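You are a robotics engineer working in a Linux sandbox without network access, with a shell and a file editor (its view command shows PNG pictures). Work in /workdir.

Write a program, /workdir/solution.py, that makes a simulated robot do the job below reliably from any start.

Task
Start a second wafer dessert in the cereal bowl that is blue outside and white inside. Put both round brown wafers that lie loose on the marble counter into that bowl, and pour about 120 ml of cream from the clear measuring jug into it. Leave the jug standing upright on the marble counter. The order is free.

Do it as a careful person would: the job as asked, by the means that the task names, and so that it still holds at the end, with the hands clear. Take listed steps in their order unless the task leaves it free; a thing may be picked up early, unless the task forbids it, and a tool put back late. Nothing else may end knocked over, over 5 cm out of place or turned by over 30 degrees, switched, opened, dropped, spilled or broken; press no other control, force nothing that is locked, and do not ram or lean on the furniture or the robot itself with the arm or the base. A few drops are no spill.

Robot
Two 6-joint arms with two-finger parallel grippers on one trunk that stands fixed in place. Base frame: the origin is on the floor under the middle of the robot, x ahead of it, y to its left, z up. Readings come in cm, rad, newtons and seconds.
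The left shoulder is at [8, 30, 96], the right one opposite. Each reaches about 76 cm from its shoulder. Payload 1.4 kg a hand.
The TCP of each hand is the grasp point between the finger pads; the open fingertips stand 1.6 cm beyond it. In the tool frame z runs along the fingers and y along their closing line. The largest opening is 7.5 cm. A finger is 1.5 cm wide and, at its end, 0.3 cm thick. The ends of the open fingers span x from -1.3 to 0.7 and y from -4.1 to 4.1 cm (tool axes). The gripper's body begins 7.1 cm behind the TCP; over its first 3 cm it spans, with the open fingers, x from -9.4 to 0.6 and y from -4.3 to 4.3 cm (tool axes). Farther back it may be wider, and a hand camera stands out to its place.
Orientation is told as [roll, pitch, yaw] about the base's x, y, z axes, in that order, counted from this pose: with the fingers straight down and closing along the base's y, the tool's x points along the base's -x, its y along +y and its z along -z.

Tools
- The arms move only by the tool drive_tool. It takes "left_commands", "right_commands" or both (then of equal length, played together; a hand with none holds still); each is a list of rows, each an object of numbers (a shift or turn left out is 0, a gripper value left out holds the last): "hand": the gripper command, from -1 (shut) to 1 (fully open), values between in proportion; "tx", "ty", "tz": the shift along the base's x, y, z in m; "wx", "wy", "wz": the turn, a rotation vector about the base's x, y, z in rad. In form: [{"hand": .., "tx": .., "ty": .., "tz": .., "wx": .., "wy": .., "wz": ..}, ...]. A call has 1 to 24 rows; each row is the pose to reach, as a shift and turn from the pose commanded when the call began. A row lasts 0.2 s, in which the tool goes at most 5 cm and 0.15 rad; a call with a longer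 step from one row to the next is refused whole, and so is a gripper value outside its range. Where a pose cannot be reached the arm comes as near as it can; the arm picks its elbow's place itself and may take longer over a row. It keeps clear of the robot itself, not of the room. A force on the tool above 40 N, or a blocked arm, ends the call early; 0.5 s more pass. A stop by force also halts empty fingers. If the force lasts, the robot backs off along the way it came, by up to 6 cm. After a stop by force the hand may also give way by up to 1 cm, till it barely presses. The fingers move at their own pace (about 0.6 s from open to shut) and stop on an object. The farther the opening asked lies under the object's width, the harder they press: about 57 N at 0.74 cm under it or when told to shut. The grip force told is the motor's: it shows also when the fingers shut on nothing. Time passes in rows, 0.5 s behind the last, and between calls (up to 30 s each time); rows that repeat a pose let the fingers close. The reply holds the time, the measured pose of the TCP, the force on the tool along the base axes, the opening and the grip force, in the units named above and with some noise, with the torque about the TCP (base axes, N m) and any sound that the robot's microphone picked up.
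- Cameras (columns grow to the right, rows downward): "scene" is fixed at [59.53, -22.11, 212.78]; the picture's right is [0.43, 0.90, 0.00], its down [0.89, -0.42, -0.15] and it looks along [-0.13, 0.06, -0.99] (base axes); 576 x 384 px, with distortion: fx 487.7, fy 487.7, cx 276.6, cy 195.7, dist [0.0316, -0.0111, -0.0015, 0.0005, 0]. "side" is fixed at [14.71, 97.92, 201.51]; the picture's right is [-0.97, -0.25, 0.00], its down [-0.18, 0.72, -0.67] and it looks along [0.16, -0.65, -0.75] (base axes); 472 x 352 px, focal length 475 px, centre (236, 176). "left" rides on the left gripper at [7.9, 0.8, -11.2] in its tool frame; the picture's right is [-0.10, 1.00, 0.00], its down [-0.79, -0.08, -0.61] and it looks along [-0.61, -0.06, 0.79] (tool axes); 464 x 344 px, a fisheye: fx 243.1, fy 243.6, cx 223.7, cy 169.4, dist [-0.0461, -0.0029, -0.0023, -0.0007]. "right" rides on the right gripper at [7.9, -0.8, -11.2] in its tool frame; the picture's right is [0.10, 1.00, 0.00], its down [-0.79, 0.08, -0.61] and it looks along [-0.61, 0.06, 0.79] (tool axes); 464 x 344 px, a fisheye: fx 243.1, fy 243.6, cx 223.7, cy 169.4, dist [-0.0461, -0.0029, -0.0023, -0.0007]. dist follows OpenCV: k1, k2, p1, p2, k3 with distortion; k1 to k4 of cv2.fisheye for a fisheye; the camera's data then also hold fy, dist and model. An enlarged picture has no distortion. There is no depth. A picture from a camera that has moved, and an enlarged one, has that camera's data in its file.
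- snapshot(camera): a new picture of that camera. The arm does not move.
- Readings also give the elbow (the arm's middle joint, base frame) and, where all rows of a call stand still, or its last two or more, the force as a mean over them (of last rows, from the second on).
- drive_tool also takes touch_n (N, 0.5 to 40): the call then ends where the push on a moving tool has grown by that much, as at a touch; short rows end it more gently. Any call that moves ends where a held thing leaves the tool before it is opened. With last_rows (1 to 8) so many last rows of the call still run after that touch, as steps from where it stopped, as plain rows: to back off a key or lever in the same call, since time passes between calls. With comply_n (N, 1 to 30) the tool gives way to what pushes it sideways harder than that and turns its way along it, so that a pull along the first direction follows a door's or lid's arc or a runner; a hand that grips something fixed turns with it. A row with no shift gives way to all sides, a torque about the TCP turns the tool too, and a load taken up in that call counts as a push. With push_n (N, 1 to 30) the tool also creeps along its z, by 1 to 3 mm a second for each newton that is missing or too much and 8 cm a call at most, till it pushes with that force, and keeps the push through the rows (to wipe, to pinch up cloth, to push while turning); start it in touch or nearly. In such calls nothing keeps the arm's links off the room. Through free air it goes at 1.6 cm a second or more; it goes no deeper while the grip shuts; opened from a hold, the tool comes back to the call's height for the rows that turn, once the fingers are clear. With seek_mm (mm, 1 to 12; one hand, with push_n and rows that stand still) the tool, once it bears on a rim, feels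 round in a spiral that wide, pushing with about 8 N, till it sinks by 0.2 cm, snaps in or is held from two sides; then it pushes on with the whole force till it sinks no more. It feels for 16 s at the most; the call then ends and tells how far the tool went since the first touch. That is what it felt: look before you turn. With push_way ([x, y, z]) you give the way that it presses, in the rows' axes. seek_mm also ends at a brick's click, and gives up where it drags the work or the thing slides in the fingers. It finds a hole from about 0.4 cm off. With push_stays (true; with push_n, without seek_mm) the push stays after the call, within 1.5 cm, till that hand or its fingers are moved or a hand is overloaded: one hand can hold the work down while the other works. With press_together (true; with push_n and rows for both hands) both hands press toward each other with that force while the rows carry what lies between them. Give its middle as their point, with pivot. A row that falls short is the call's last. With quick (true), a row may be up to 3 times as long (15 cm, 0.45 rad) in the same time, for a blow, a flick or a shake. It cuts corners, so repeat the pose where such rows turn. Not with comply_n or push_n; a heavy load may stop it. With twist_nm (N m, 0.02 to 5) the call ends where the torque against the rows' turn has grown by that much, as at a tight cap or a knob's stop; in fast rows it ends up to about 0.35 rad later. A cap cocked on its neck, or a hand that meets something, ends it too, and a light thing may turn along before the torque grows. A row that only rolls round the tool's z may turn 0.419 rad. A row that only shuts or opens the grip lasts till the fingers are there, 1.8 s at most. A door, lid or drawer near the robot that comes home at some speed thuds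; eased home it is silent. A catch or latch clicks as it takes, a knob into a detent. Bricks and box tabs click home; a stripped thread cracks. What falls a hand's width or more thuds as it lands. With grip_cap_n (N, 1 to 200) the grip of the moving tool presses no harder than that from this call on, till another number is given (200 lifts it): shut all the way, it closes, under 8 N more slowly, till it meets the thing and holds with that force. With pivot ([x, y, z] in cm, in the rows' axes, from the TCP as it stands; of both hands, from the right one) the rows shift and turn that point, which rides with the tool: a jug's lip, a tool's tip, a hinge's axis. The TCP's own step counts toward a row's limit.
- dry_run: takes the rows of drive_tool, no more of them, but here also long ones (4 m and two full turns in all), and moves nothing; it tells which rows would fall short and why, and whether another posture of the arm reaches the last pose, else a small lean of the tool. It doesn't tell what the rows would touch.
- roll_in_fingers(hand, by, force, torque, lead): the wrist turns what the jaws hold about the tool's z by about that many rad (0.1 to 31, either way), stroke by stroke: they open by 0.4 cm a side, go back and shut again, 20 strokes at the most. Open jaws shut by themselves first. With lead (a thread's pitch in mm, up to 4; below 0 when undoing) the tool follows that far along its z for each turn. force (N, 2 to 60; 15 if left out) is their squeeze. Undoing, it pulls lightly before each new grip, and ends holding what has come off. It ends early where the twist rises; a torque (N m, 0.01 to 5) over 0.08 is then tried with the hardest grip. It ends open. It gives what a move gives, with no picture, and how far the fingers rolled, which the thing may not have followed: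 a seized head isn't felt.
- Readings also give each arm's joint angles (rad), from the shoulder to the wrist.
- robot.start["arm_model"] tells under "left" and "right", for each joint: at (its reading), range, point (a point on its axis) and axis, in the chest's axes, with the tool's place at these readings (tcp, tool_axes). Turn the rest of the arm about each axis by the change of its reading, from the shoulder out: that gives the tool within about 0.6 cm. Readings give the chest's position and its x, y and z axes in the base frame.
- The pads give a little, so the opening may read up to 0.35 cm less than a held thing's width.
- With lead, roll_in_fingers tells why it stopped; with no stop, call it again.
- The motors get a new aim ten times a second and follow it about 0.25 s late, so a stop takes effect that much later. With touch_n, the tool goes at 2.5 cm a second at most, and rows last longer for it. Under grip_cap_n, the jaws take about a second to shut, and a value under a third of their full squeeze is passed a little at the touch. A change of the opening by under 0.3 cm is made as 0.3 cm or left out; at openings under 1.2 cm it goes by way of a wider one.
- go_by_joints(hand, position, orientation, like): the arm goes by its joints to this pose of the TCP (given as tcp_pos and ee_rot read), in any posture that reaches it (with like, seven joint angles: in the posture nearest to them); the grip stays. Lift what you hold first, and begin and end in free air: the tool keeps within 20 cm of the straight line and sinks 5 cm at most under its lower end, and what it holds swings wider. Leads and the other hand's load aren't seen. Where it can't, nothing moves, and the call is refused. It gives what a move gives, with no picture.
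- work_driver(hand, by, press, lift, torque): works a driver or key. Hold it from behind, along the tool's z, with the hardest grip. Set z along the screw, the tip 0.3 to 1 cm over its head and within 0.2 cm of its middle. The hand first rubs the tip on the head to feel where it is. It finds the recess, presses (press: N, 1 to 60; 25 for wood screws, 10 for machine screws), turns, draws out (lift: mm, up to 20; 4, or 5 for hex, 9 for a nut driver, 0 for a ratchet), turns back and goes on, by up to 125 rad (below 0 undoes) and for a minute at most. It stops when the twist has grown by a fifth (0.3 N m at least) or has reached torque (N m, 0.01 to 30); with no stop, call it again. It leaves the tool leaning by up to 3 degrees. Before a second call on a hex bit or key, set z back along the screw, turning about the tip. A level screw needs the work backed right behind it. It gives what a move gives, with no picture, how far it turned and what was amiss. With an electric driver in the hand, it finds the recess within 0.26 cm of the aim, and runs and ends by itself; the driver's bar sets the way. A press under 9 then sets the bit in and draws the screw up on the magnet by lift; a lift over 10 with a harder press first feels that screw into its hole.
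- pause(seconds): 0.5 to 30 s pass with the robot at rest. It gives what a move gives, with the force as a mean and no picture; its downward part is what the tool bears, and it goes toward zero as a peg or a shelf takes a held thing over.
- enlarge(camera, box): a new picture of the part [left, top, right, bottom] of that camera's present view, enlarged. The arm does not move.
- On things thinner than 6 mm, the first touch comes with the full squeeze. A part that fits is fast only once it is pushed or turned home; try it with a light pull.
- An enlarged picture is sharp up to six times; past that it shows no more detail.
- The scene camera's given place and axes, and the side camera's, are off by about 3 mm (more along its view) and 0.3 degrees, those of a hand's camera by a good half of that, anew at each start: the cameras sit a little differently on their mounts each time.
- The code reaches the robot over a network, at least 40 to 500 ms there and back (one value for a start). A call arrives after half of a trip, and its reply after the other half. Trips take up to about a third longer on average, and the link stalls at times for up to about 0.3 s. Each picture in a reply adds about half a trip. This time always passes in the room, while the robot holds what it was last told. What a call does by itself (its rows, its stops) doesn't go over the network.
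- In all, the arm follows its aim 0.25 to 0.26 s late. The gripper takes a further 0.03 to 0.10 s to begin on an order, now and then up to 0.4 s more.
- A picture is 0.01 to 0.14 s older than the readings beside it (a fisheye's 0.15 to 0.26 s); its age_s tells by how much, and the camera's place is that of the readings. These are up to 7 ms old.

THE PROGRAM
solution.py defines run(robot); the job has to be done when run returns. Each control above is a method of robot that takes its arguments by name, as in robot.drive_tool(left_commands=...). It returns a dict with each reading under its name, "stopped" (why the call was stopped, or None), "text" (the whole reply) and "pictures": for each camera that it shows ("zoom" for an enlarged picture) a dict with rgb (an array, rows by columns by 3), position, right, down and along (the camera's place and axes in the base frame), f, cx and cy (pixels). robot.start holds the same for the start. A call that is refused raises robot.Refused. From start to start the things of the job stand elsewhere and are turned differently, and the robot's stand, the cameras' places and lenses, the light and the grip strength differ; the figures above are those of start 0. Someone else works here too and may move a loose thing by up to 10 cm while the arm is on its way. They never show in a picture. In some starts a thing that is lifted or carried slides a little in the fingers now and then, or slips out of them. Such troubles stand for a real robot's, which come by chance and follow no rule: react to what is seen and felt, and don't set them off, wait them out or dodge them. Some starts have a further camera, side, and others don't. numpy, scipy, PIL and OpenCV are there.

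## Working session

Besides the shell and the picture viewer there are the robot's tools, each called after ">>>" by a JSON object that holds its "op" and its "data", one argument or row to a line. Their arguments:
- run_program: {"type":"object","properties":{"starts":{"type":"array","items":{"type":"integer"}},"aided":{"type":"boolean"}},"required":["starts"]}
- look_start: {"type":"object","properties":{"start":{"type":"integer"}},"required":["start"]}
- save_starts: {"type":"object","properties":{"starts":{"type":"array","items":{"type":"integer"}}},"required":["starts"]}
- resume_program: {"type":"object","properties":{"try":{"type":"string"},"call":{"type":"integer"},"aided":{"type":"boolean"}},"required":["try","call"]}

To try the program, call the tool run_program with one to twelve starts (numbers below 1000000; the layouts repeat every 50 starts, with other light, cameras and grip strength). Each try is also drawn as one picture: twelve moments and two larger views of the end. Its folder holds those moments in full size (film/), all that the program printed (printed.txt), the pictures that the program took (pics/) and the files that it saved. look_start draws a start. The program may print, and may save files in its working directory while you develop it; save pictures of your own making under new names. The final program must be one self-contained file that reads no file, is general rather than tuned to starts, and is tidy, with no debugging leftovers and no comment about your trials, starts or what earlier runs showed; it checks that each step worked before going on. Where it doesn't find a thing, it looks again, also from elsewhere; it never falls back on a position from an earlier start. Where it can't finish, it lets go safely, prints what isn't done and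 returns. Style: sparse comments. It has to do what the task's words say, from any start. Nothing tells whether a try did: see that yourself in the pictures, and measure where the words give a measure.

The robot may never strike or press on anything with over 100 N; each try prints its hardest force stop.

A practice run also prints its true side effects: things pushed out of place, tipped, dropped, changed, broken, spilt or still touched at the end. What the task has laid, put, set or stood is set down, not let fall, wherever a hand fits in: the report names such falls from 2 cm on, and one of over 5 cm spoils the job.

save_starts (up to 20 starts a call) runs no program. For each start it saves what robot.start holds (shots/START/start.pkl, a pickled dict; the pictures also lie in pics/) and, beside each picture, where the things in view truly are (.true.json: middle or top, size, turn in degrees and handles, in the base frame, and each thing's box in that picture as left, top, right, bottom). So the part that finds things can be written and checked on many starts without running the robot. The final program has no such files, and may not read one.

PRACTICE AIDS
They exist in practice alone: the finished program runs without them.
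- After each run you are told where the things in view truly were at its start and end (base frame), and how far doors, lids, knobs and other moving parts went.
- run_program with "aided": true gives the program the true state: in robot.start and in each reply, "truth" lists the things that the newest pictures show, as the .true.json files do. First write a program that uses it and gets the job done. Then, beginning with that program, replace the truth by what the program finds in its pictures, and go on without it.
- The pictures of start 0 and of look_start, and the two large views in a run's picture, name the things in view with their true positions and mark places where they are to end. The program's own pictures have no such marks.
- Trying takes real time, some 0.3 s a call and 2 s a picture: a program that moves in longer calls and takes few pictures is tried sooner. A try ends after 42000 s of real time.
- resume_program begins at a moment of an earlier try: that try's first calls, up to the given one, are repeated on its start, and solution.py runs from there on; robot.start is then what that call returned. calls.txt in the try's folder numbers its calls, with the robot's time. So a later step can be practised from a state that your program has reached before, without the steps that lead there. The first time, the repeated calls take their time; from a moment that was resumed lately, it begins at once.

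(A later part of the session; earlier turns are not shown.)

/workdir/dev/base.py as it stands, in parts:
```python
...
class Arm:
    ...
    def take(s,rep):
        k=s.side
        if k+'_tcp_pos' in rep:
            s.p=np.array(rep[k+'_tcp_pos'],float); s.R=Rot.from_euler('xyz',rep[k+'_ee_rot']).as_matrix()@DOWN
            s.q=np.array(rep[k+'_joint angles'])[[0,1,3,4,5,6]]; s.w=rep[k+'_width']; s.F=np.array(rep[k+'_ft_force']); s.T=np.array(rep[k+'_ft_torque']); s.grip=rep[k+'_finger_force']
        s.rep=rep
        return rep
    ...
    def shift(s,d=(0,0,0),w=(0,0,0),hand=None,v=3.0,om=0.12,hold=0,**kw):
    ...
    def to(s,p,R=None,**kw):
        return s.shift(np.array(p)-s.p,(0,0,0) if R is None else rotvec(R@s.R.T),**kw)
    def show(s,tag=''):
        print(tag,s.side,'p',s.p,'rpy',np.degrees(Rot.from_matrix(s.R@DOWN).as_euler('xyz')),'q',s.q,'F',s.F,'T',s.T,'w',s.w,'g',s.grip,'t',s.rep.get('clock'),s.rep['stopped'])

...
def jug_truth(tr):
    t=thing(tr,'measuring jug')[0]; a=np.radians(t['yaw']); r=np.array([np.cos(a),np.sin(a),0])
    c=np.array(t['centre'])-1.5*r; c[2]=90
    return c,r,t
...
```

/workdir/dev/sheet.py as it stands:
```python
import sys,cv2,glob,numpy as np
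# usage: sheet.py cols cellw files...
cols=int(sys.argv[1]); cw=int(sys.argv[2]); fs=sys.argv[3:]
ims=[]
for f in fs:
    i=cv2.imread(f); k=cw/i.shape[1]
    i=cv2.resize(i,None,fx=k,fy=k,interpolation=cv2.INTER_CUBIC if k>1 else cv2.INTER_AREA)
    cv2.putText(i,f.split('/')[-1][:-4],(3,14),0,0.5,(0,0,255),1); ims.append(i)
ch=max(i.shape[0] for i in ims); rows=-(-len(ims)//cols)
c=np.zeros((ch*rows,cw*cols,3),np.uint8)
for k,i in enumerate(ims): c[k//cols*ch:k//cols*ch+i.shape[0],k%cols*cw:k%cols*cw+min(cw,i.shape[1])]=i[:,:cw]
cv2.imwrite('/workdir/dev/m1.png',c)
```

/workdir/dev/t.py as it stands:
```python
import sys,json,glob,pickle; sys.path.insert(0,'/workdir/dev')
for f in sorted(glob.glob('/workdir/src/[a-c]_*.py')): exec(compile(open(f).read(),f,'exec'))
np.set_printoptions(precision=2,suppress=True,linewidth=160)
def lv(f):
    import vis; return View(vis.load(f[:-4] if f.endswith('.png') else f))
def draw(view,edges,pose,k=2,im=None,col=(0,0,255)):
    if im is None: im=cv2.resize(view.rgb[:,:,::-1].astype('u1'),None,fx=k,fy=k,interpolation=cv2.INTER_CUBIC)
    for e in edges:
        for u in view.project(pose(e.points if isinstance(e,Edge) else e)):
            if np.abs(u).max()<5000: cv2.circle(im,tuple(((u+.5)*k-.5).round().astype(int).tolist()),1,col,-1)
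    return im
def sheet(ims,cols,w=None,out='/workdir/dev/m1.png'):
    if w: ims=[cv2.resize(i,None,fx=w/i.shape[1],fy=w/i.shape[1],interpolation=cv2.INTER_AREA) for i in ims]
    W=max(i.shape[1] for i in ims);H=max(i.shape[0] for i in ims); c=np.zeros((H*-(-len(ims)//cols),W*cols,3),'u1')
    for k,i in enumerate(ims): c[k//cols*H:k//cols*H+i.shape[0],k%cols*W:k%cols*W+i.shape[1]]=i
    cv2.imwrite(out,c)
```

>>> {"op": "run_program", "data": {
  "starts": [2],
  "aided": true
}}

```text
start 2: the program ran to its end; ended at 203 s after 138 calls; force stops 1, the hardest at 40 N; side effects: jug is still touched; picture: runs/007_start2/film.png
truly, at the start (base frame, cm): vanilla wafer middle [42.3, 25.7, 90.4], turned 142.0 degrees; cereal bowl middle [49.1, 1.6, 93.4], turned -176.0 degrees; vanilla wafer middle [37.6, -6.0, 90.4], turned 167.0 degrees; measuring jug middle [47.9, -22.5, 97.2], turned -95.0 degrees; counter front top [46.0, -5.0, 90.0], turned -90.0 degrees; kitchen scale tare button middle [54.8, 59.9, 91.9], slid to -0.0 (shut 0.0, open 0.2); top utensil unit drawer middle [57.3, 53.0, 78.0], slid to 0.0 (shut 0.0, open 47.5); stemless glass middle [72.0, 44.0, 96.0], turned -92.0 degrees
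truly, at the end (base frame, cm): vanilla wafer middle [42.3, 25.7, 90.4], turned 142.0 degrees; cereal bowl middle [48.7, -4.0, 93.4], turned -176.0 degrees; vanilla wafer middle [37.6, -6.0, 90.4], turned 167.0 degrees; measuring jug middle [43.0, -28.8, 98.0], turned -134.0 degrees; counter front top [46.0, -5.0, 90.0], turned -90.0 degrees; banana slice middle [73.5, -14.8, 93.7], turned 74.0 degrees; banana slice middle [76.6, -17.6, 93.9], turned -150.0 degrees; banana slice middle [74.7, -11.9, 93.4], turned -38.0 degrees; stand mixer beater middle [72.0, -56.0, 103.1], turned to 0.0 degrees (shut 0.0, open 180.0); vanilla wafer middle [81.3, 3.9, 100.9], turned -114.0 degrees; banana slice middle [76.6, -14.6, 93.1], turned 46.0 degrees; mixer bowl middle [72.0, -57.8, 101.6], turned -90.0 degrees; stemless glass middle [72.0, 44.0, 96.0], turned -92.0 degrees; vanilla wafer middle [82.6, 4.1, 99.9], turned 62.0 degrees; vanilla wafer middle [81.7, 1.0, 100.5], turned -92.0 degrees; glass of banana pudding middle [81.5, 2.3, 98.0], turned -92.0 degrees
truly, parts that move: kitchen scale tare button slides from 0 (shut) to 2 (open) mm: -0 at the start, -0 to -0 on the way, -0 at the end; top utensil unit drawer slides from 0 (shut) to 475 (open) mm: 0 at the start, 0 to 0 on the way, 0 at the end; stand mixer beater turns from 0 (shut) to 180 (open) degrees: 0 at the start, 0 to 0 on the way, 0 at the end
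 [  1.6  -60.28  -5.9 ] q [ 0.01 -0.07  2.25 -0.09  1.64  0.06] F [-3.9  0.1  0.7] T [ 0.32 -0.01  0.16] w 0.96 g 52.2 t 21.4 None
{'name': 'measuring jug', 'centre': [48.6, -22.5, 97.4], 'size': [17.3, 12.0, 14.5], 'yaw': -88.0, 'tilt': 1, 'foot_top_z': [89.9, 104.8], 'handles': [[48.9, -30.5, 98.2]]}
58 right p [ 48.52 -14.99 109.65] rpy [-77.58 -31.51  55.  ] q [ 0.71  0.24  1.7   0.11  2.73 -0.57] F [-1.7 -0.9 -0.5] T [0.02 0.04 0.05] w 0.0 g 36.1 t 38.1 None
{'name': 'measuring jug', 'centre': [49.4, -23.2, 97.2], 'size': [17.3, 12.0, 14.5], 'yaw': -76.0, 'tilt': 0, 'foot_top_z': [90.0, 104.5], 'handles': [[51.3, -31.0, 98.0]]}
60 right p [ 48.55 -14.55 110.28] rpy [-79.01 -29.68  55.98] q [ 0.72  0.25  1.69  0.09  2.75 -0.62] F [-0.6 -0.9  0.2] T [0.04 0.06 0.07] w 0.0 g 35.6 t 64.5 None
{'name': 'measuring jug', 'centre': [48.4, -24.3, 97.2], 'size': [17.3, 12.0, 14.5], 'yaw': -69.0, 'tilt': 0, 'foot_top_z': [90.0, 104.5], 'handles': [[51.3, -31.8, 98.0]]}
61.5 right p [ 48.58 -14.2  110.79] rpy [-80.21 -28.99  56.32] q [ 0.73  0.26  1.67  0.06  2.77 -0.66] F [0.3 0.7 1.1] T [0.02 0.01 0.04] w 0.0 g 35.5 t 91.2 None
{'name': 'measuring jug', 'centre': [43.9, -24.9, 97.2], 'size': [17.3, 12.0, 14.5], 'yaw': -92.0, 'tilt': 0, 'foot_top_z': [90.0, 104.5], 'handles': [[43.6, -32.9, 98.0]]}
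63 right p [ 48.6  -14.04 110.9 ] rpy [-80.79 -27.1   56.49] q [ 0.73  0.27  1.67  0.05  2.79 -0.7 ] F [-0.9 -2.1 -0.3] T [ 0.   -0.01  0.03] w 0.0 g 35.1 t 119.3 None
{'name': 'measuring jug', 'centre': [44.1, -25.0, 97.2], 'size': [17.3, 12.0, 14.5], 'yaw': -94.0, 'tilt': 0, 'foot_top_z': [90.0, 104.5], 'handles': [[43.6, -33.0, 98.0]]}
64.5 right p [ 48.58 -13.68 111.11] rpy [-81.47 -25.5   57.01] q [ 0.74  0.28  1.66  0.04  2.8  -0.74] F [-1.8 -2.3 -0.2] T [0.04 0.03 0.06] w 0.0 g 35.0 t 147.7 None
{'name': 'measuring jug', 'centre': [44.2, -25.1, 97.2], 'size': [17.3, 12.0, 14.5], 'yaw': -94.0, 'tilt': 0, 'foot_top_z': [90.0, 104.5], 'handles': [[43.7, -33.1, 98.0]]}
67 right p [ 48.52 -13.11 111.97] rpy [-83.59 -24.41  57.98] q [ 0.75  0.29  1.66 -0.05  2.82 -0.83] F [-0.1 -1.5  1. ] T [0.03 0.03 0.04] w 0.0 g 35.4 t 177.4 None
{'name': 'measuring jug', 'centre': [44.4, -25.2, 97.2], 'size': [17.3, 12.0, 14.5], 'yaw': -94.0, 'tilt': 0, 'foot_top_z': [90.0, 104.5], 'handles': [[43.8, -33.2, 98.0]]}
open right p [ 48.33 -30.04  97.14] rpy [  3.38 -60.73  -7.1 ] q [ 0.02 -0.07  2.27 -0.12  1.63  0.07] F [-1.   0.8  1.4] T [0.09 0.1  0.02] w 2.96 g 0.1 t 200.2 None
```

```bash
cd /workdir; head -5 runs/007_start2/printed.txt | cut -c1-250; sed -n 18,40p runs/007_start2/calls.txt | tr '\n' ';'; ls runs/007_start2/film;  python3 dev/sheet.py 4 440 $(ls runs/007_start2/pics/*.png | grep -v /000 | grep -v _left| head -16)
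```

```text
no ik [ 45.1  10.6 107.4] [ 0.44  0.68  0.49  1.54  1.45 -0.32]
 left p [ 46.24  10.26 108.61] rpy [  1.09 -26.7  -45.44] q [ 0.43  0.65  0.51  1.53  1.43 -0.32] F [ 0.6 -0.2  0. ] T [0.   0.04 0.03] w 7.5 g 0.0 t 9.7 None
watch left p [ 41.25  16.18 107.96] rpy [  0.17 -20.91 -44.81] q [ 0.35  0.35  0.99  1.46  1.42 -0.4 ] F [ 5.  -2.3  4.7] T [0.04 0.07 0.05] w 7.5 g 0.0 t 11.1 None
in right p [ 48.03 -30.59  97.37] rpy [ -0.92 -59.82  -4.24] q [ 0.02 -0.07  2.25 -0.08  1.67  0.04] F [-5.1  0.  -2.2] T [ 0.04 -0.06  0.  ] w 2.94 g 0.1 t 19.4 None
shut right p [ 48.23 -30.42  97.58] rpy [  1.6  -60.28  -5.9 ] q [ 0.01 -0.07  2.25 -0.09  1.64  0.06] F [-3.9  0.1  0.7] T [ 0.32 -0.01  0.16] w 0.96 g 52.2 t 21.4 None
18 14.2 s enlarge;19 15.2 s drive_tool;20 16.0 s drive_tool;21 16.7 s drive_tool;22 16.8 s snapshot;23 16.9 s enlarge;24 17.0 s snapshot;25 17.0 s enlarge;26 18.6 s drive_tool;27 19.4 s drive_tool;28 21.4 s drive_tool;29 21.4 s snapshot;30 21.5 s snapshot;31 21.6 s enlarge;32 21.7 s snapshot;33 21.8 s enlarge;34 22.7 s drive_tool;35 23.9 s drive_tool;36 25.4 s drive_tool;37 26.9 s drive_tool;38 27.9 s drive_tool;39 28.6 s drive_tool;40 29.4 s drive_tool;00_0s.png
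01_17s.png
02_27s.png
03_44s.png
04_60s.png
05_80s.png
06_91s.png
07_110s.png
08_131s.png
09_156s.png
10_174s.png
11_203s.png
```

View /workdir/dev/m1.png

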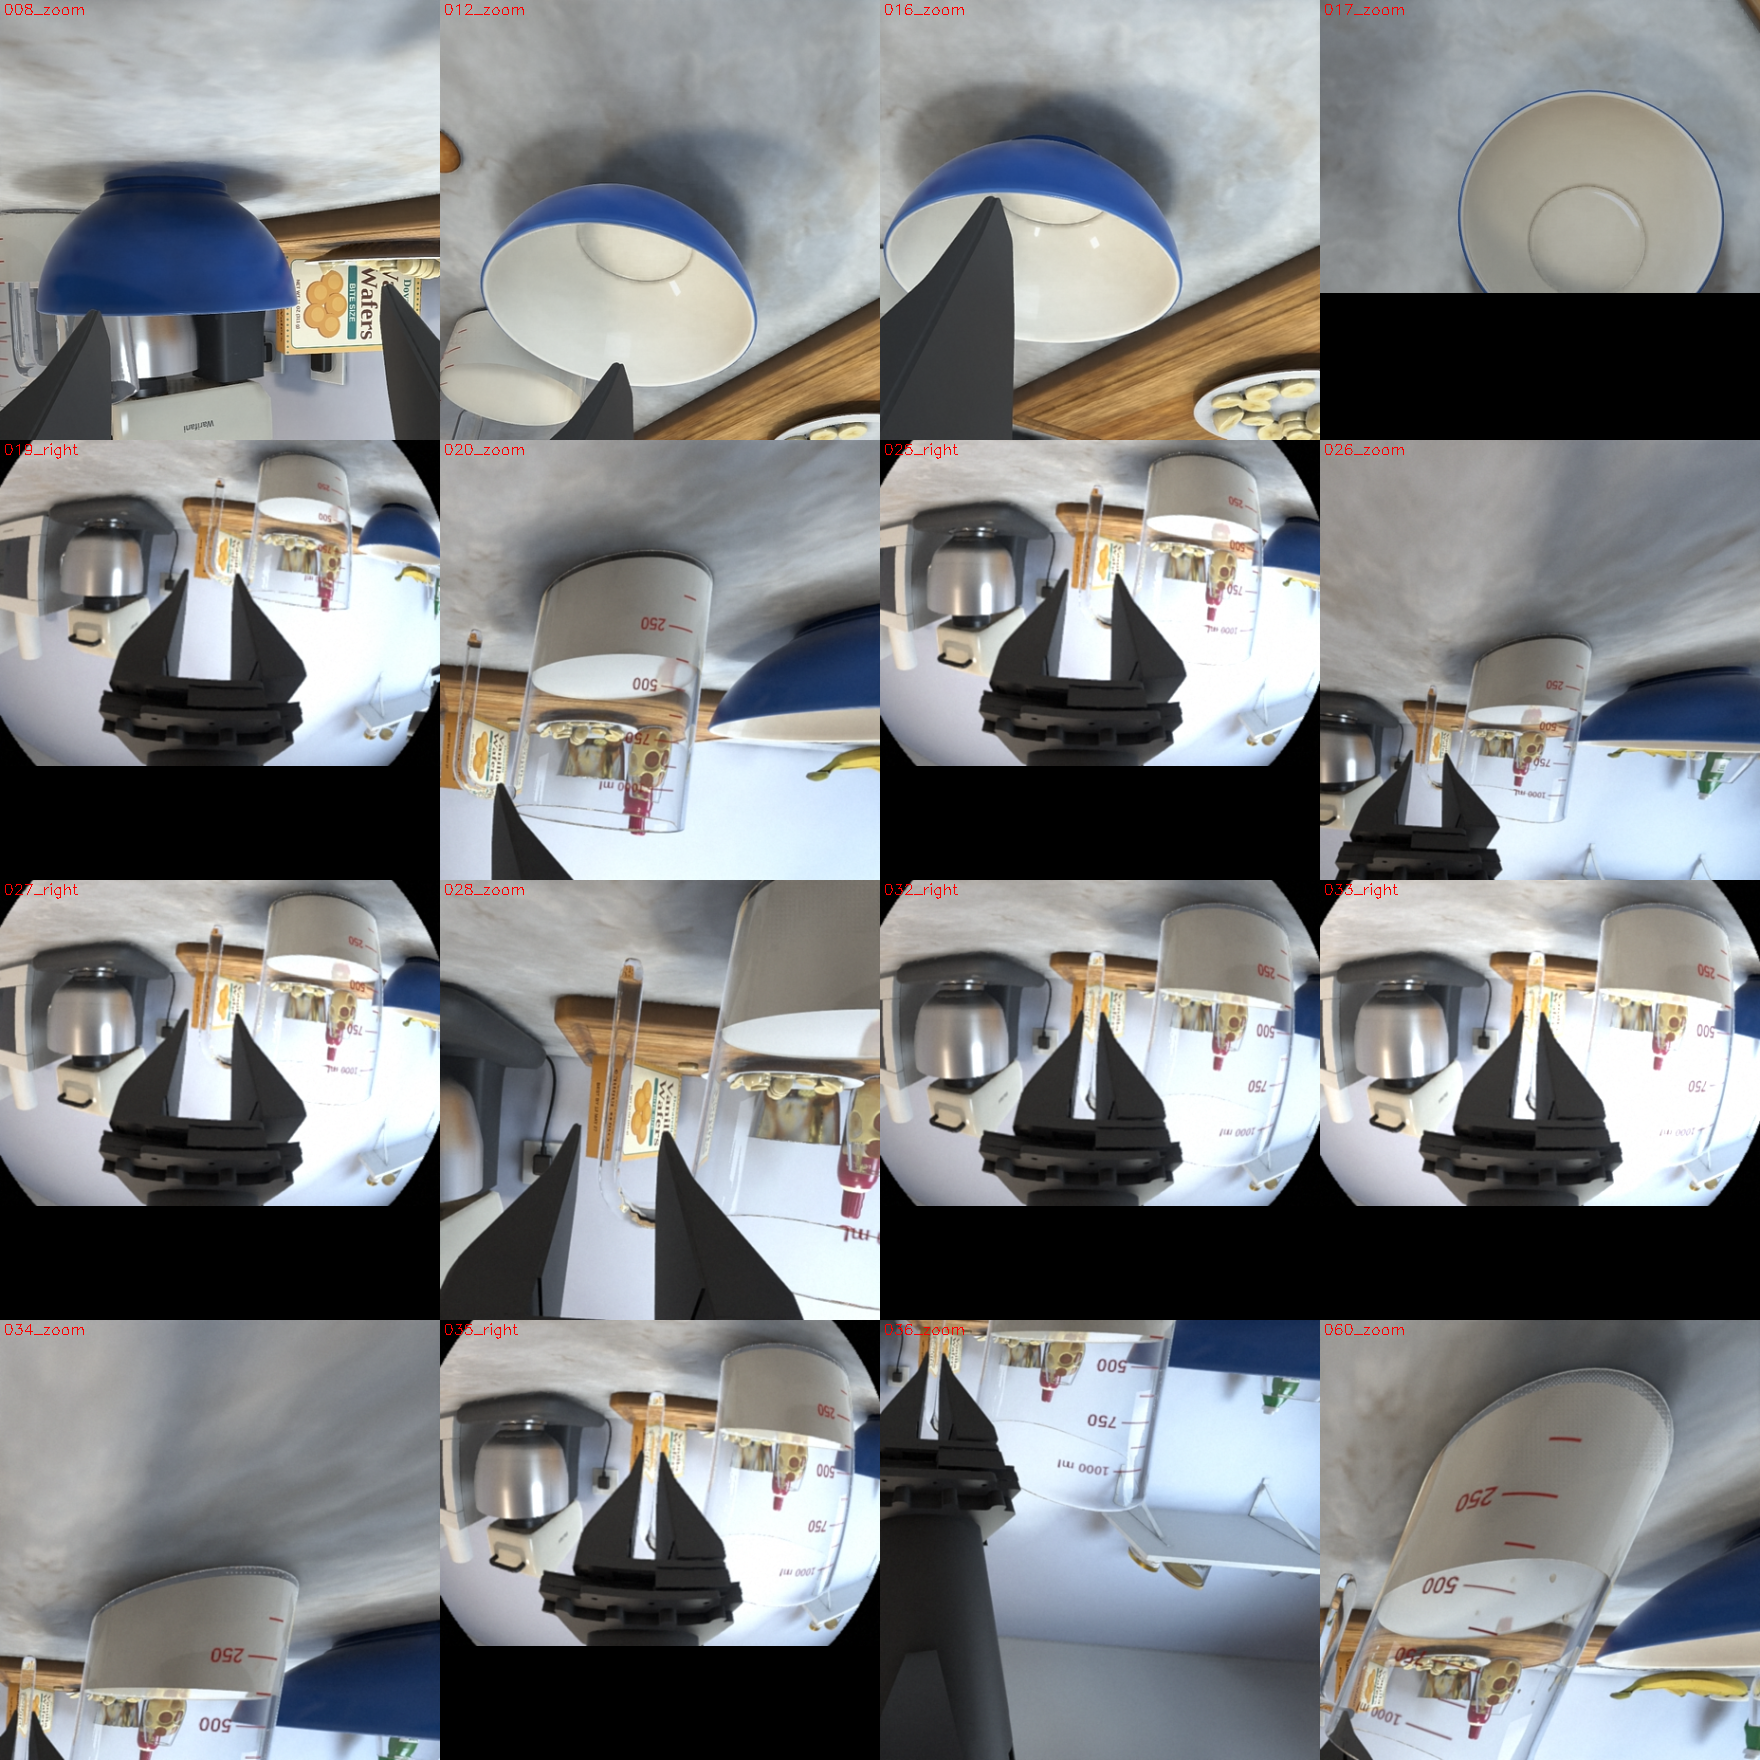

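```bash
cd /workdir; sed -n 1,17p runs/007_start2/calls.txt | tr '\n' ';'; sed -n 41,52p runs/007_start2/calls.txt | tr '\n' ';'; python3 dev/sheet.py 2 600 runs/007_start2/film/0[0-3]*.png
cat > dev/e5.py <<'E'
def run(robot):
    st=robot.start
    print(st['text'][:60], st.keys())
    for t in robot.snapshot(camera='scene')['truth'][:4]: print(t)
    r=robot.pause(seconds=0.5); print(r['text'])
E
cat dev/base.py dev/e5.py > solution.py
```

```text
1 3.2 s drive_tool;2 4.1 s drive_tool;3 4.9 s drive_tool;4 5.7 s drive_tool;5 6.4 s drive_tool;6 6.5 s snapshot;7 6.6 s enlarge;8 7.8 s drive_tool;9 9.7 s drive_tool;10 9.8 s snapshot;11 9.9 s enlarge;12 11.1 s drive_tool;13 11.1 s snapshot;14 11.2 s enlarge;15 11.3 s enlarge;16 14.1 s drive_tool;17 14.1 s snapshot;41 33.0 s drive_tool;42 34.5 s drive_tool;43 38.1 s drive_tool;44 42.6 s pause;45 43.9 s drive_tool;46 46.0 s drive_tool;47 48.4 s drive_tool;48 49.2 s drive_tool;49 49.9 s drive_tool;50 53.5 s pause;51 53.5 s enlarge;52 53.6 s enlarge;
```

View /workdir/dev/m1.png

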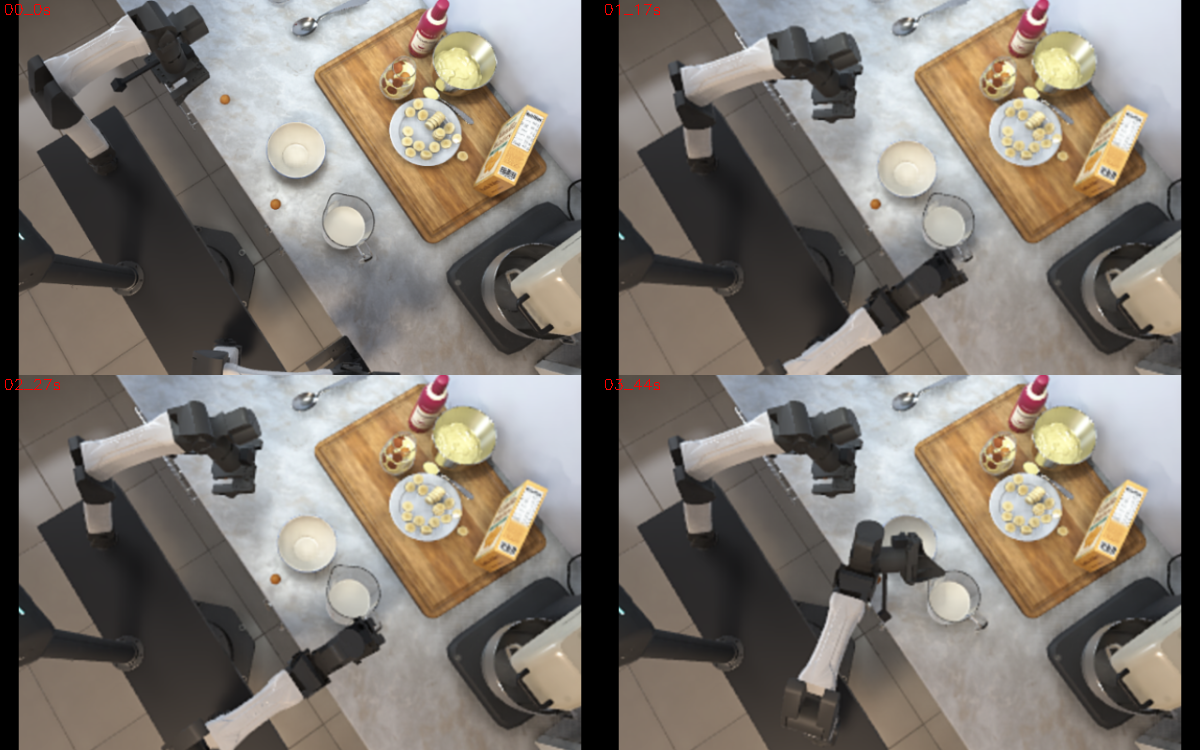

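>>> {"op": "resume_program", "data": {
  "try": "007_start2",
  "call": 39,
  "aided": true
}}

```text
start 2: the program ran to its end; ended at 30 s after 2 calls; force stops 0; side effects: none; picture: runs/008_start2/film.png
truly, at the start (base frame, cm): vanilla wafer middle [42.3, 25.7, 90.4], turned 142.0 degrees; cereal bowl middle [49.1, 1.6, 93.4], turned -176.0 degrees; vanilla wafer middle [37.6, -6.0, 90.4], turned 167.0 degrees; measuring jug middle [47.9, -22.5, 97.2], turned -95.0 degrees; counter front top [46.0, -5.0, 90.0], turned -90.0 degrees; kitchen scale tare button middle [54.8, 59.9, 91.9], slid to -0.0 (shut 0.0, open 0.2); top utensil unit drawer middle [57.3, 53.0, 78.0], slid to 0.0 (shut 0.0, open 47.5); stemless glass middle [72.0, 44.0, 96.0], turned -92.0 degrees
truly, at the end (base frame, cm): vanilla wafer middle [42.3, 25.7, 90.4], turned 142.0 degrees; cereal bowl middle [48.7, -4.0, 93.4], turned -176.0 degrees; vanilla wafer middle [37.6, -6.0, 90.4], turned 167.0 degrees; measuring jug middle [50.2, -25.8, 97.2], turned -66.0 degrees; counter front top [46.0, -5.0, 90.0], turned -90.0 degrees; banana slice middle [73.5, -14.8, 93.7], turned 74.0 degrees; banana slice middle [76.6, -17.6, 93.9], turned -150.0 degrees; banana slice middle [74.7, -11.9, 93.4], turned -38.0 degrees; banana slice middle [76.6, -14.6, 93.1], turned 46.0 degrees; stand mixer beater middle [72.0, -56.0, 103.1], turned to 0.0 degrees (shut 0.0, open 180.0); mixer bowl middle [72.0, -57.8, 101.6], turned -90.0 degrees; banana slice middle [79.7, -17.1, 93.2], turned 129.0 degrees; banana slice middle [76.7, -9.8, 93.1], turned -120.0 degrees; banana slice middle [82.7, -18.0, 93.4], turned -65.0 degrees; embossed plate middle [80.2, -12.4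, 92.9], turned -78.0 degrees; banana slice middle [84.6, -23.0, 92.4], turned -70.0 degrees
truly, parts that move: kitchen scale tare button slides from 0 (shut) to 2 (open) mm: -0 at the start, -0 to -0 on the way, -0 at the end; top utensil unit drawer slides from 0 (shut) to 475 (open) mm: 0 at the start, 0 to 0 on the way, 0 at the end; stand mixer beater turns from 0 (shut) to 180 (open) degrees: 0 at the start, 0 to 0 on the way, 0 at the end
clock: 28.6
left_tcp_pos: [41.24, 16.24, 107.95]
left_ee_rot dict_keys(['stopped', 'text', 'clock', 'left_tcp_pos', 'left_ee_rot', 'left_ft_force', 'left_ft_torque', 'left_width', 'left_finger_force', 'left_joint angles', 'left_elbow', 'right_tcp_pos', 'right_ee_rot', 'right_ft_force', 'right_ft_torque', 'right_width', 'right_finger_force', 'right_joint angles', 'right_elbow', "right joints allow a turn about the tool's z of", 'chest position', 'chest axes', 'truth', 'pictures', 'arm_model'])
{'name': 'vanilla wafer', 'centre': [42.3, 25.7, 90.4], 'size': [2.8, 2.9, 0.8], 'yaw': 142.0, 'tilt': 0, 'foot_top_z': [90.0, 90.8]}
{'name': 'cereal bowl', 'centre': [48.7, -4.0, 93.4], 'size': [15.0, 14.8, 6.8], 'yaw': -176.0, 'tilt': 0, 'foot_top_z': [90.0, 96.8]}
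{'name': 'vanilla wafer', 'centre': [37.6, -6.0, 90.4], 'size': [2.9, 2.8, 0.8], 'yaw': 167.0, 'tilt': 0, 'foot_top_z': [90.0, 90.8]}
{'name': 'measuring jug', 'centre': [48.4, -23.6, 99.0], 'size': [17.3, 12.0, 14.5], 'yaw': -85.0, 'tilt': 22, 'foot_top_z': [88.7, 109.4], 'handles': [[49.1, -30.8, 102.6]]}
clock: 29.8
left_tcp_pos: [41.23, 16.25, 107.95]
left_ee_rot: [0.002, -0.365, -0.78]
left_ft_force: [2.9, -2.1, 2.9]
left_mean force: [3.07, -1.24, 2.57]
left_ft_torque: [0.03, 0.04, 0.05]
left_width: 7.5
left_finger_force: 0.1
left_joint angles: [0.353, 0.354, 0.0, 0.993, 1.459, 1.424, -0.401]
left_elbow: [16.5, 26.1, 120.82]
right_tcp_pos: [49.3, -30.12, 105.26]
right_ee_rot: [0.173, -1.187, -0.271]
right_ft_force: [-0.2, -0.3, -3.2]
right_mean force: [-0.18, -0.47, -2.96]
right_ft_torque: [-0.09, 0.11, -0.05]
right_width: 0.0
right_finger_force: 36.0
right_joint angles: [0.024, -0.164, 0.0, 2.128, -0.012, 1.67, 0.11]
right_elbow: [3.68, -30.1, 122.01]
chest position: [-0.0, -0.01, 95.99]
chest axes: [[1.0, 0.0, 0.0], [0.0, 1.0, 0.0], [0.0, 0.0, 1.0]]
```

```bash
cd /workdir; cat > dev/e5.py <<'E'
def run(robot):
    st=robot.start
    R=Arm(robot,'right',st); R.take(robot.pause(seconds=0.5))
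    p0,R0=R.p.copy(),R.R.copy()
    def tell():
        R.show(); t=jug_truth(robot.snapshot(camera='right')['truth'])[2]; print('    ',t['centre'],t['yaw'],t['tilt'],t['handles'],[l for l in R.rep['text'].split('\n') if 'sound' in l or 'hear' in l])
    tell()
    for dz in (1,2,3,4,4,4,4):
        R.to(p0+[0,0,dz],R0,v=0.7,om=0.03); tell()
    R.take(robot.pause(seconds=5)); tell()
E
cat dev/base.py dev/e5.py > solution.py
```

```text
(no output)
```

>>> {"op": "resume_program", "data": {
  "try": "007_start2",
  "call": 28,
  "aided": true
}}

```text
start 2: the program ran to its end; ended at 36 s after 18 calls; force stops 0; side effects: jug is still touched; picture: runs/009_start2/film.png
truly, at the start (base frame, cm): vanilla wafer middle [42.3, 25.7, 90.4], turned 142.0 degrees; cereal bowl middle [49.1, 1.6, 93.4], turned -176.0 degrees; vanilla wafer middle [37.6, -6.0, 90.4], turned 167.0 degrees; measuring jug middle [47.9, -22.5, 97.2], turned -95.0 degrees; counter front top [46.0, -5.0, 90.0], turned -90.0 degrees; kitchen scale tare button middle [54.8, 59.9, 91.9], slid to -0.0 (shut 0.0, open 0.2); top utensil unit drawer middle [57.3, 53.0, 78.0], slid to 0.0 (shut 0.0, open 47.5); stemless glass middle [72.0, 44.0, 96.0], turned -92.0 degrees
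truly, at the end (base frame, cm): vanilla wafer middle [42.3, 25.7, 90.4], turned 142.0 degrees; cereal bowl middle [48.7, -4.0, 93.4], turned -176.0 degrees; vanilla wafer middle [37.6, -6.0, 90.4], turned 167.0 degrees; measuring jug middle [48.8, -22.5, 101.2], turned -89.0 degrees; counter front top [46.0, -5.0, 90.0], turned -90.0 degrees; banana slice middle [73.5, -14.8, 93.7], turned 74.0 degrees; banana slice middle [76.6, -17.6, 93.9], turned -150.0 degrees; banana slice middle [74.7, -11.9, 93.4], turned -38.0 degrees; banana slice middle [76.6, -14.6, 93.1], turned 46.0 degrees; stand mixer beater middle [72.0, -56.0, 103.1], turned to 0.0 degrees (shut 0.0, open 180.0); mixer bowl middle [72.0, -57.8, 101.6], turned -90.0 degrees; banana slice middle [79.7, -17.1, 93.2], turned 129.0 degrees; banana slice middle [76.7, -9.8, 93.1], turned -120.0 degrees; banana slice middle [82.7, -18.0, 93.4], turned -65.0 degrees; embossed plate middle [80.2, -12.4, 92.9], turned -78.0 degrees; banana slice middle [84.6, -23.0, 92.4], turned -70.0 degrees
truly, parts that move: kitchen scale tare button slides from 0 (shut) to 2 (open) mm: -0 at the start, -0 to -0 on the way, -0 at the end; top utensil unit drawer slides from 0 (shut) to 475 (open) mm: 0 at the start, 0 to 0 on the way, 0 at the end; stand mixer beater turns from 0 (shut) to 180 (open) degrees: 0 at the start, 0 to 0 on the way, 0 at the end
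 right p [ 48.24 -30.42  97.6 ] rpy [  1.6  -60.28  -5.9 ] q [ 0.01 -0.07  2.25 -0.09  1.64  0.06] F [-3.5  0.1  0. ] T [0.27 0.   0.12] w 0.96 g 52.4 t 22.4 None
     [48.6, -22.5, 97.4] -88.0 1 [[48.9, -30.5, 98.2]] []
 right p [ 48.15 -30.42  97.79] rpy [  1.32 -59.42  -5.5 ] q [ 0.01 -0.08  2.23 -0.05  1.64  0.06] F [-0.4  0.2 -3.7] T [ 0.01 -0.23 -0.08] w 0.96 g 52.0 t 23.5 None
     [48.6, -22.5, 97.4] -88.0 2 [[48.8, -30.5, 98.3]] []
 right p [ 47.82 -30.55  98.27] rpy [ -1.09 -57.58  -3.61] q [ 0.02 -0.08  2.19  0.03  1.66  0.04] F [-0.3 -0.1 -5.1] T [-0.1  -0.14  0.  ] w 0.96 g 52.3 t 24.7 None
     [48.3, -22.8, 97.6] -89.0 4 [[48.5, -30.7, 98.7]] []
 right p [ 47.31 -30.83  98.63] rpy [ -2.18 -56.26  -2.92] q [ 0.01 -0.09  2.17  0.09  1.66  0.04] F [ -1.8   0.3 -10. ] T [-0.33 -0.07 -0.01] w 0.96 g 51.7 t 26.2 None
     [47.8, -23.0, 97.8] -89.0 6 [[48.0, -31.0, 99.0]] []
 right p [ 48.15 -30.79 101.01] rpy [ -1.49 -58.67  -3.61] q [ 0.01 -0.1   2.12  0.11  1.66  0.04] F [ 5.  -0.5 -5.8] T [-0.54  0.13 -0.02] w 0.96 g 51.8 t 27.8 None
     [48.7, -23.0, 100.2] -89.0 4 [[48.8, -30.9, 101.4]] []
 right p [ 48.34 -30.37 101.64] rpy [  1.43 -59.99  -5.67] q [ 0.02 -0.12  2.12  0.09  1.65  0.06] F [ 2.3 -0.5 -4.7] T [-0.52  0.1   0.02] w 0.96 g 51.4 t 28.9 None
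     [48.9, -22.6, 101.1] -89.0 2 [[49.0, -30.6, 102.1]] []
 right p [ 48.4  -30.34 101.93] rpy [  2.12 -60.91  -6.47] q [ 0.02 -0.12  2.12  0.08  1.65  0.06] F [ 5.5  0.5 -2.8] T [-0.53  0.14  0.02] w 0.96 g 51.7 t 29.7 None
     [49.0, -22.5, 101.4] -89.0 2 [[49.1, -30.6, 102.4]] []
 right p [ 48.27 -30.34 101.71] rpy [  2.01 -60.62  -6.3 ] q [ 0.01 -0.12  2.13  0.08  1.64  0.06] F [ 4.3  0.6 -4.3] T [-0.51  0.07 -0.01] w 0.96 g 52.1 t 30.6 None
     [48.8, -22.5, 101.2] -89.0 2 [[48.9, -30.5, 102.2]] []
 right p [ 48.25 -30.35 101.7 ] rpy [  2.12 -60.62  -6.3 ] q [ 0.01 -0.12  2.13  0.08  1.64  0.06] F [ 3.8  0.7 -4.6] T [-0.42  0.06 -0.02] w 0.96 g 51.9 t 36.2 None
     [48.8, -22.5, 101.2] -89.0 2 [[48.9, -30.5, 102.2]] []
```

```bash
cd /workdir; d=$(ls -d runs/* | tail -1); cat $d/printed.txt;  python3 dev/sheet.py 3 464 $(ls $d/pics/*right.png | tail -6)
```

```text
 right p [ 48.24 -30.42  97.6 ] rpy [  1.6  -60.28  -5.9 ] q [ 0.01 -0.07  2.25 -0.09  1.64  0.06] F [-3.5  0.1  0. ] T [0.27 0.   0.12] w 0.96 g 52.4 t 22.4 None
     [48.6, -22.5, 97.4] -88.0 1 [[48.9, -30.5, 98.2]] []
 right p [ 48.15 -30.42  97.79] rpy [  1.32 -59.42  -5.5 ] q [ 0.01 -0.08  2.23 -0.05  1.64  0.06] F [-0.4  0.2 -3.7] T [ 0.01 -0.23 -0.08] w 0.96 g 52.0 t 23.5 None
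     [48.6, -22.5, 97.4] -88.0 2 [[48.8, -30.5, 98.3]] []
 right p [ 47.82 -30.55  98.27] rpy [ -1.09 -57.58  -3.61] q [ 0.02 -0.08  2.19  0.03  1.66  0.04] F [-0.3 -0.1 -5.1] T [-0.1  -0.14  0.  ] w 0.96 g 52.3 t 24.7 None
     [48.3, -22.8, 97.6] -89.0 4 [[48.5, -30.7, 98.7]] []
 right p [ 47.31 -30.83  98.63] rpy [ -2.18 -56.26  -2.92] q [ 0.01 -0.09  2.17  0.09  1.66  0.04] F [ -1.8   0.3 -10. ] T [-0.33 -0.07 -0.01] w 0.96 g 51.7 t 26.2 None
     [47.8, -23.0, 97.8] -89.0 6 [[48.0, -31.0, 99.0]] []
 right p [ 48.15 -30.79 101.01] rpy [ -1.49 -58.67  -3.61] q [ 0.01 -0.1   2.12  0.11  1.66  0.04] F [ 5.  -0.5 -5.8] T [-0.54  0.13 -0.02] w 0.96 g 51.8 t 27.8 None
     [48.7, -23.0, 100.2] -89.0 4 [[48.8, -30.9, 101.4]] []
 right p [ 48.34 -30.37 101.64] rpy [  1.43 -59.99  -5.67] q [ 0.02 -0.12  2.12  0.09  1.65  0.06] F [ 2.3 -0.5 -4.7] T [-0.52  0.1   0.02] w 0.96 g 51.4 t 28.9 None
     [48.9, -22.6, 101.1] -89.0 2 [[49.0, -30.6, 102.1]] []
 right p [ 48.4  -30.34 101.93] rpy [  2.12 -60.91  -6.47] q [ 0.02 -0.12  2.12  0.08  1.65  0.06] F [ 5.5  0.5 -2.8] T [-0.53  0.14  0.02] w 0.96 g 51.7 t 29.7 None
     [49.0, -22.5, 101.4] -89.0 2 [[49.1, -30.6, 102.4]] []
 right p [ 48.27 -30.34 101.71] rpy [  2.01 -60.62  -6.3 ] q [ 0.01 -0.12  2.13  0.08  1.64  0.06] F [ 4.3  0.6 -4.3] T [-0.51  0.07 -0.01] w 0.96 g 52.1 t 30.6 None
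     [48.8, -22.5, 101.2] -89.0 2 [[48.9, -30.5, 102.2]] []
 right p [ 48.25 -30.35 101.7 ] rpy [  2.12 -60.62  -6.3 ] q [ 0.01 -0.12  2.13  0.08  1.64  0.06] F [ 3.8  0.7 -4.6] T [-0.42  0.06 -0.02] w 0.96 g 51.9 t 36.2 None
     [48.8, -22.5, 101.2] -89.0 2 [[48.9, -30.5, 102.2]] []
```

View /workdir/dev/m1.png

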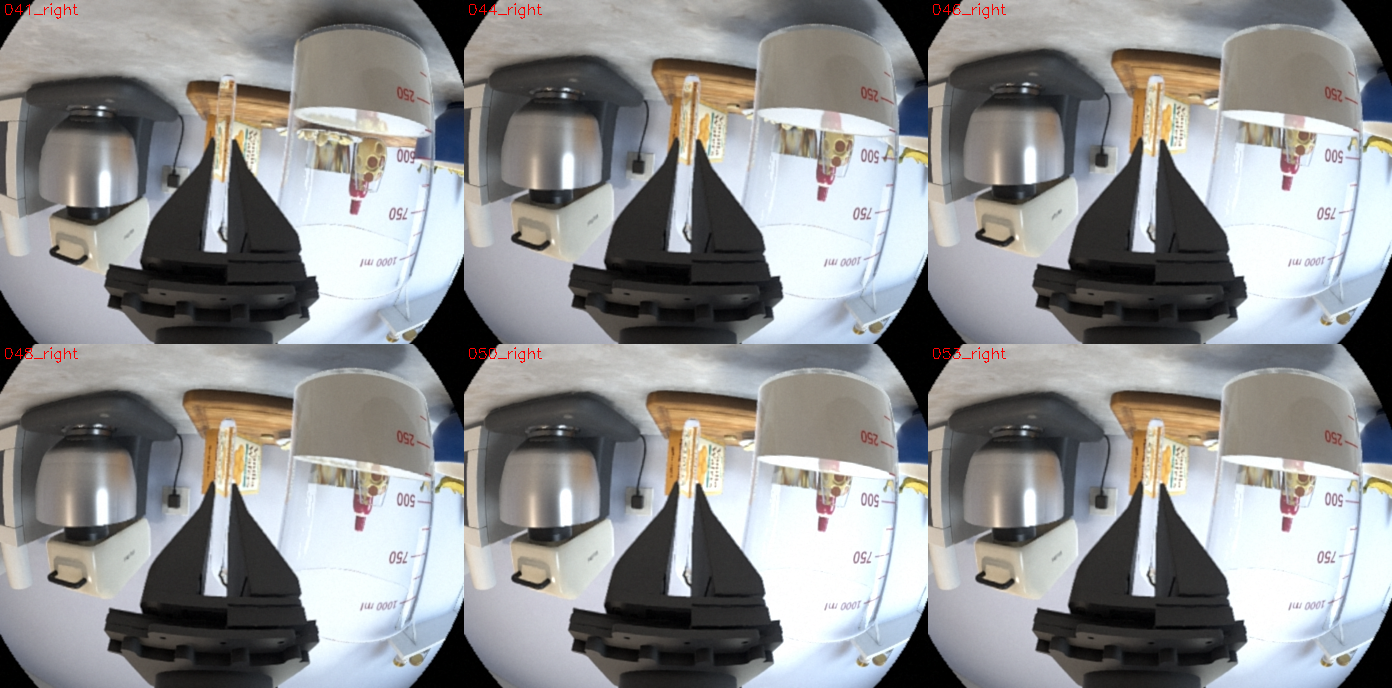

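```bash
cd /workdir; cat > dev/e5.py <<'E'
def run(robot):
    st=robot.start
    R=Arm(robot,'right',st)
    def tell():
        R.show(); t=jug_truth(R.rep['truth'])[2]; print('    ',t['centre'],t['yaw'],t['tilt'],t['handles'],[l for l in R.rep['text'].split('\n') if not l.startswith(('left_','right_','chest'))])
    tell()
    for k in range(4):
        R.shift((0,0,1),v=1.5); tell()
E
cat dev/base.py dev/e5.py > solution.py
```

```text
(no output)
```

>>> {"op": "resume_program", "data": {
  "try": "007_start2",
  "call": 38,
  "aided": true
}}

```text
start 2: the program ran to its end; ended at 31 s after 4 calls; force stops 0; side effects: jug is still touched; picture: runs/010_start2/film.png
truly, at the start (base frame, cm): vanilla wafer middle [42.3, 25.7, 90.4], turned 142.0 degrees; cereal bowl middle [49.1, 1.6, 93.4], turned -176.0 degrees; vanilla wafer middle [37.6, -6.0, 90.4], turned 167.0 degrees; measuring jug middle [47.9, -22.5, 97.2], turned -95.0 degrees; counter front top [46.0, -5.0, 90.0], turned -90.0 degrees; kitchen scale tare button middle [54.8, 59.9, 91.9], slid to -0.0 (shut 0.0, open 0.2); top utensil unit drawer middle [57.3, 53.0, 78.0], slid to 0.0 (shut 0.0, open 47.5); stemless glass middle [72.0, 44.0, 96.0], turned -92.0 degrees
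truly, at the end (base frame, cm): vanilla wafer middle [42.3, 25.7, 90.4], turned 142.0 degrees; cereal bowl middle [48.7, -4.0, 93.4], turned -176.0 degrees; vanilla wafer middle [37.6, -6.0, 90.4], turned 167.0 degrees; measuring jug middle [49.3, -22.6, 104.8], turned -90.0 degrees; counter front top [46.0, -5.0, 90.0], turned -90.0 degrees; banana slice middle [73.5, -14.8, 93.7], turned 74.0 degrees; banana slice middle [76.6, -17.6, 93.9], turned -150.0 degrees; banana slice middle [74.7, -11.9, 93.4], turned -38.0 degrees; stand mixer beater middle [72.0, -56.0, 103.1], turned to 0.0 degrees (shut 0.0, open 180.0); banana slice middle [76.6, -14.6, 93.1], turned 46.0 degrees; mixer bowl middle [72.0, -57.8, 101.6], turned -90.0 degrees; banana slice middle [79.7, -17.1, 93.2], turned 129.0 degrees; banana slice middle [76.7, -9.8, 93.1], turned -120.0 degrees; banana slice middle [82.7, -18.0, 93.4], turned -65.0 degrees; embossed plate middle [80.2, -12.4, 92.9], turned -78.0 degrees; banana slice middle [84.6, -23.0, 92.4], turned -70.0 degrees
truly, parts that move: kitchen scale tare button slides from 0 (shut) to 2 (open) mm: -0 at the start, -0 to -0 on the way, -0 at the end; top utensil unit drawer slides from 0 (shut) to 475 (open) mm: 0 at the start, 0 to 0 on the way, 0 at the end; stand mixer beater turns from 0 (shut) to 180 (open) degrees: 0 at the start, 0 to 0 on the way, 0 at the end
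 right p [ 48.2  -30.4  101.24] rpy [  1.38 -59.59  -6.07] q [ 0.02 -0.11  2.12  0.09  1.65  0.06] F [ 0.2  0.6 -6.9] T [-0.54  0.13 -0.01] w 0.96 g 51.8 t 27.9 None
     [48.8, -22.7, 100.7] -90.0 2 [[48.8, -30.7, 101.7]] ['clock: 27.9', "right joints allow a turn about the tool's z of: [1.92, -2.094]"]
 right p [ 48.37 -30.38 102.23] rpy [  1.6  -60.16  -6.19] q [ 0.02 -0.12  2.1   0.11  1.65  0.06] F [ 0.  -0.5 -8.2] T [-0.52  0.03 -0.02] w 0.96 g 51.8 t 28.7 None
     [49.0, -22.7, 101.6] -90.0 2 [[49.0, -30.7, 102.6]] ['clock: 28.7', "right joints allow a turn about the tool's z of: [1.92, -2.094]"]
 right p [ 48.52 -30.37 103.32] rpy [  1.72 -60.5   -6.3 ] q [ 0.02 -0.12  2.06  0.15  1.65  0.06] F [ 1.5  0.5 -7.5] T [-0.49  0.01  0.03] w 0.96 g 52.3 t 29.4 None
     [49.1, -22.6, 102.8] -90.0 2 [[49.2, -30.6, 103.8]] ['clock: 29.4', "right joints allow a turn about the tool's z of: [1.92, -2.094]"]
 right p [ 48.6  -30.42 104.41] rpy [  1.83 -60.62  -6.42] q [ 0.01 -0.12  2.02  0.19  1.65  0.06] F [ 0.1  0.4 -8.5] T [-0.54 -0.02 -0.02] w 0.96 g 52.0 t 30.2 None
     [49.2, -22.6, 103.9] -90.0 2 [[49.3, -30.6, 104.9]] ['clock: 30.2', "right joints allow a turn about the tool's z of: [1.92, -2.094]"]
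 right p [ 48.67 -30.4  105.37] rpy [  1.83 -60.62  -6.42] q [ 0.01 -0.12  1.98  0.23  1.65  0.06] F [ 0.3 -0.7 -7.8] T [-0.52 -0.01 -0.07] w 0.96 g 52.3 t 30.9 None
     [49.3, -22.6, 104.8] -90.0 2 [[49.3, -30.6, 105.8]] ['clock: 30.9', "right joints allow a turn about the tool's z of: [1.92, -2.094]"]
```

```bash
cd /workdir
python3 - <<'E'
import cv2,numpy as np
P='runs/007_start2/pics/'
a=cv2.imread(P+'020_zoom.png')[70:320,0:240]; b=cv2.imread(P+'060_zoom.png')[20:344,0:300]
a=cv2.resize(a,None,fx=4,fy=4,interpolation=cv2.INTER_CUBIC); b=cv2.resize(b,(926,1000),interpolation=cv2.INTER_CUBIC)
cv2.imwrite('dev/m1.png',np.hstack([a,b]))
E
cat runs/007_start2/pics/020_zoom.json
```

```text
{"position": [25.01, -29.44, 101.84], "right": [0.0342, 0.9959, -0.0832], "down": [-0.1198, 0.0867, 0.989], "along": [0.9922, -0.0238, 0.1223], "f": 333.5, "cx": 26.1, "cy": 401.1, "age_s": 0.221}
```

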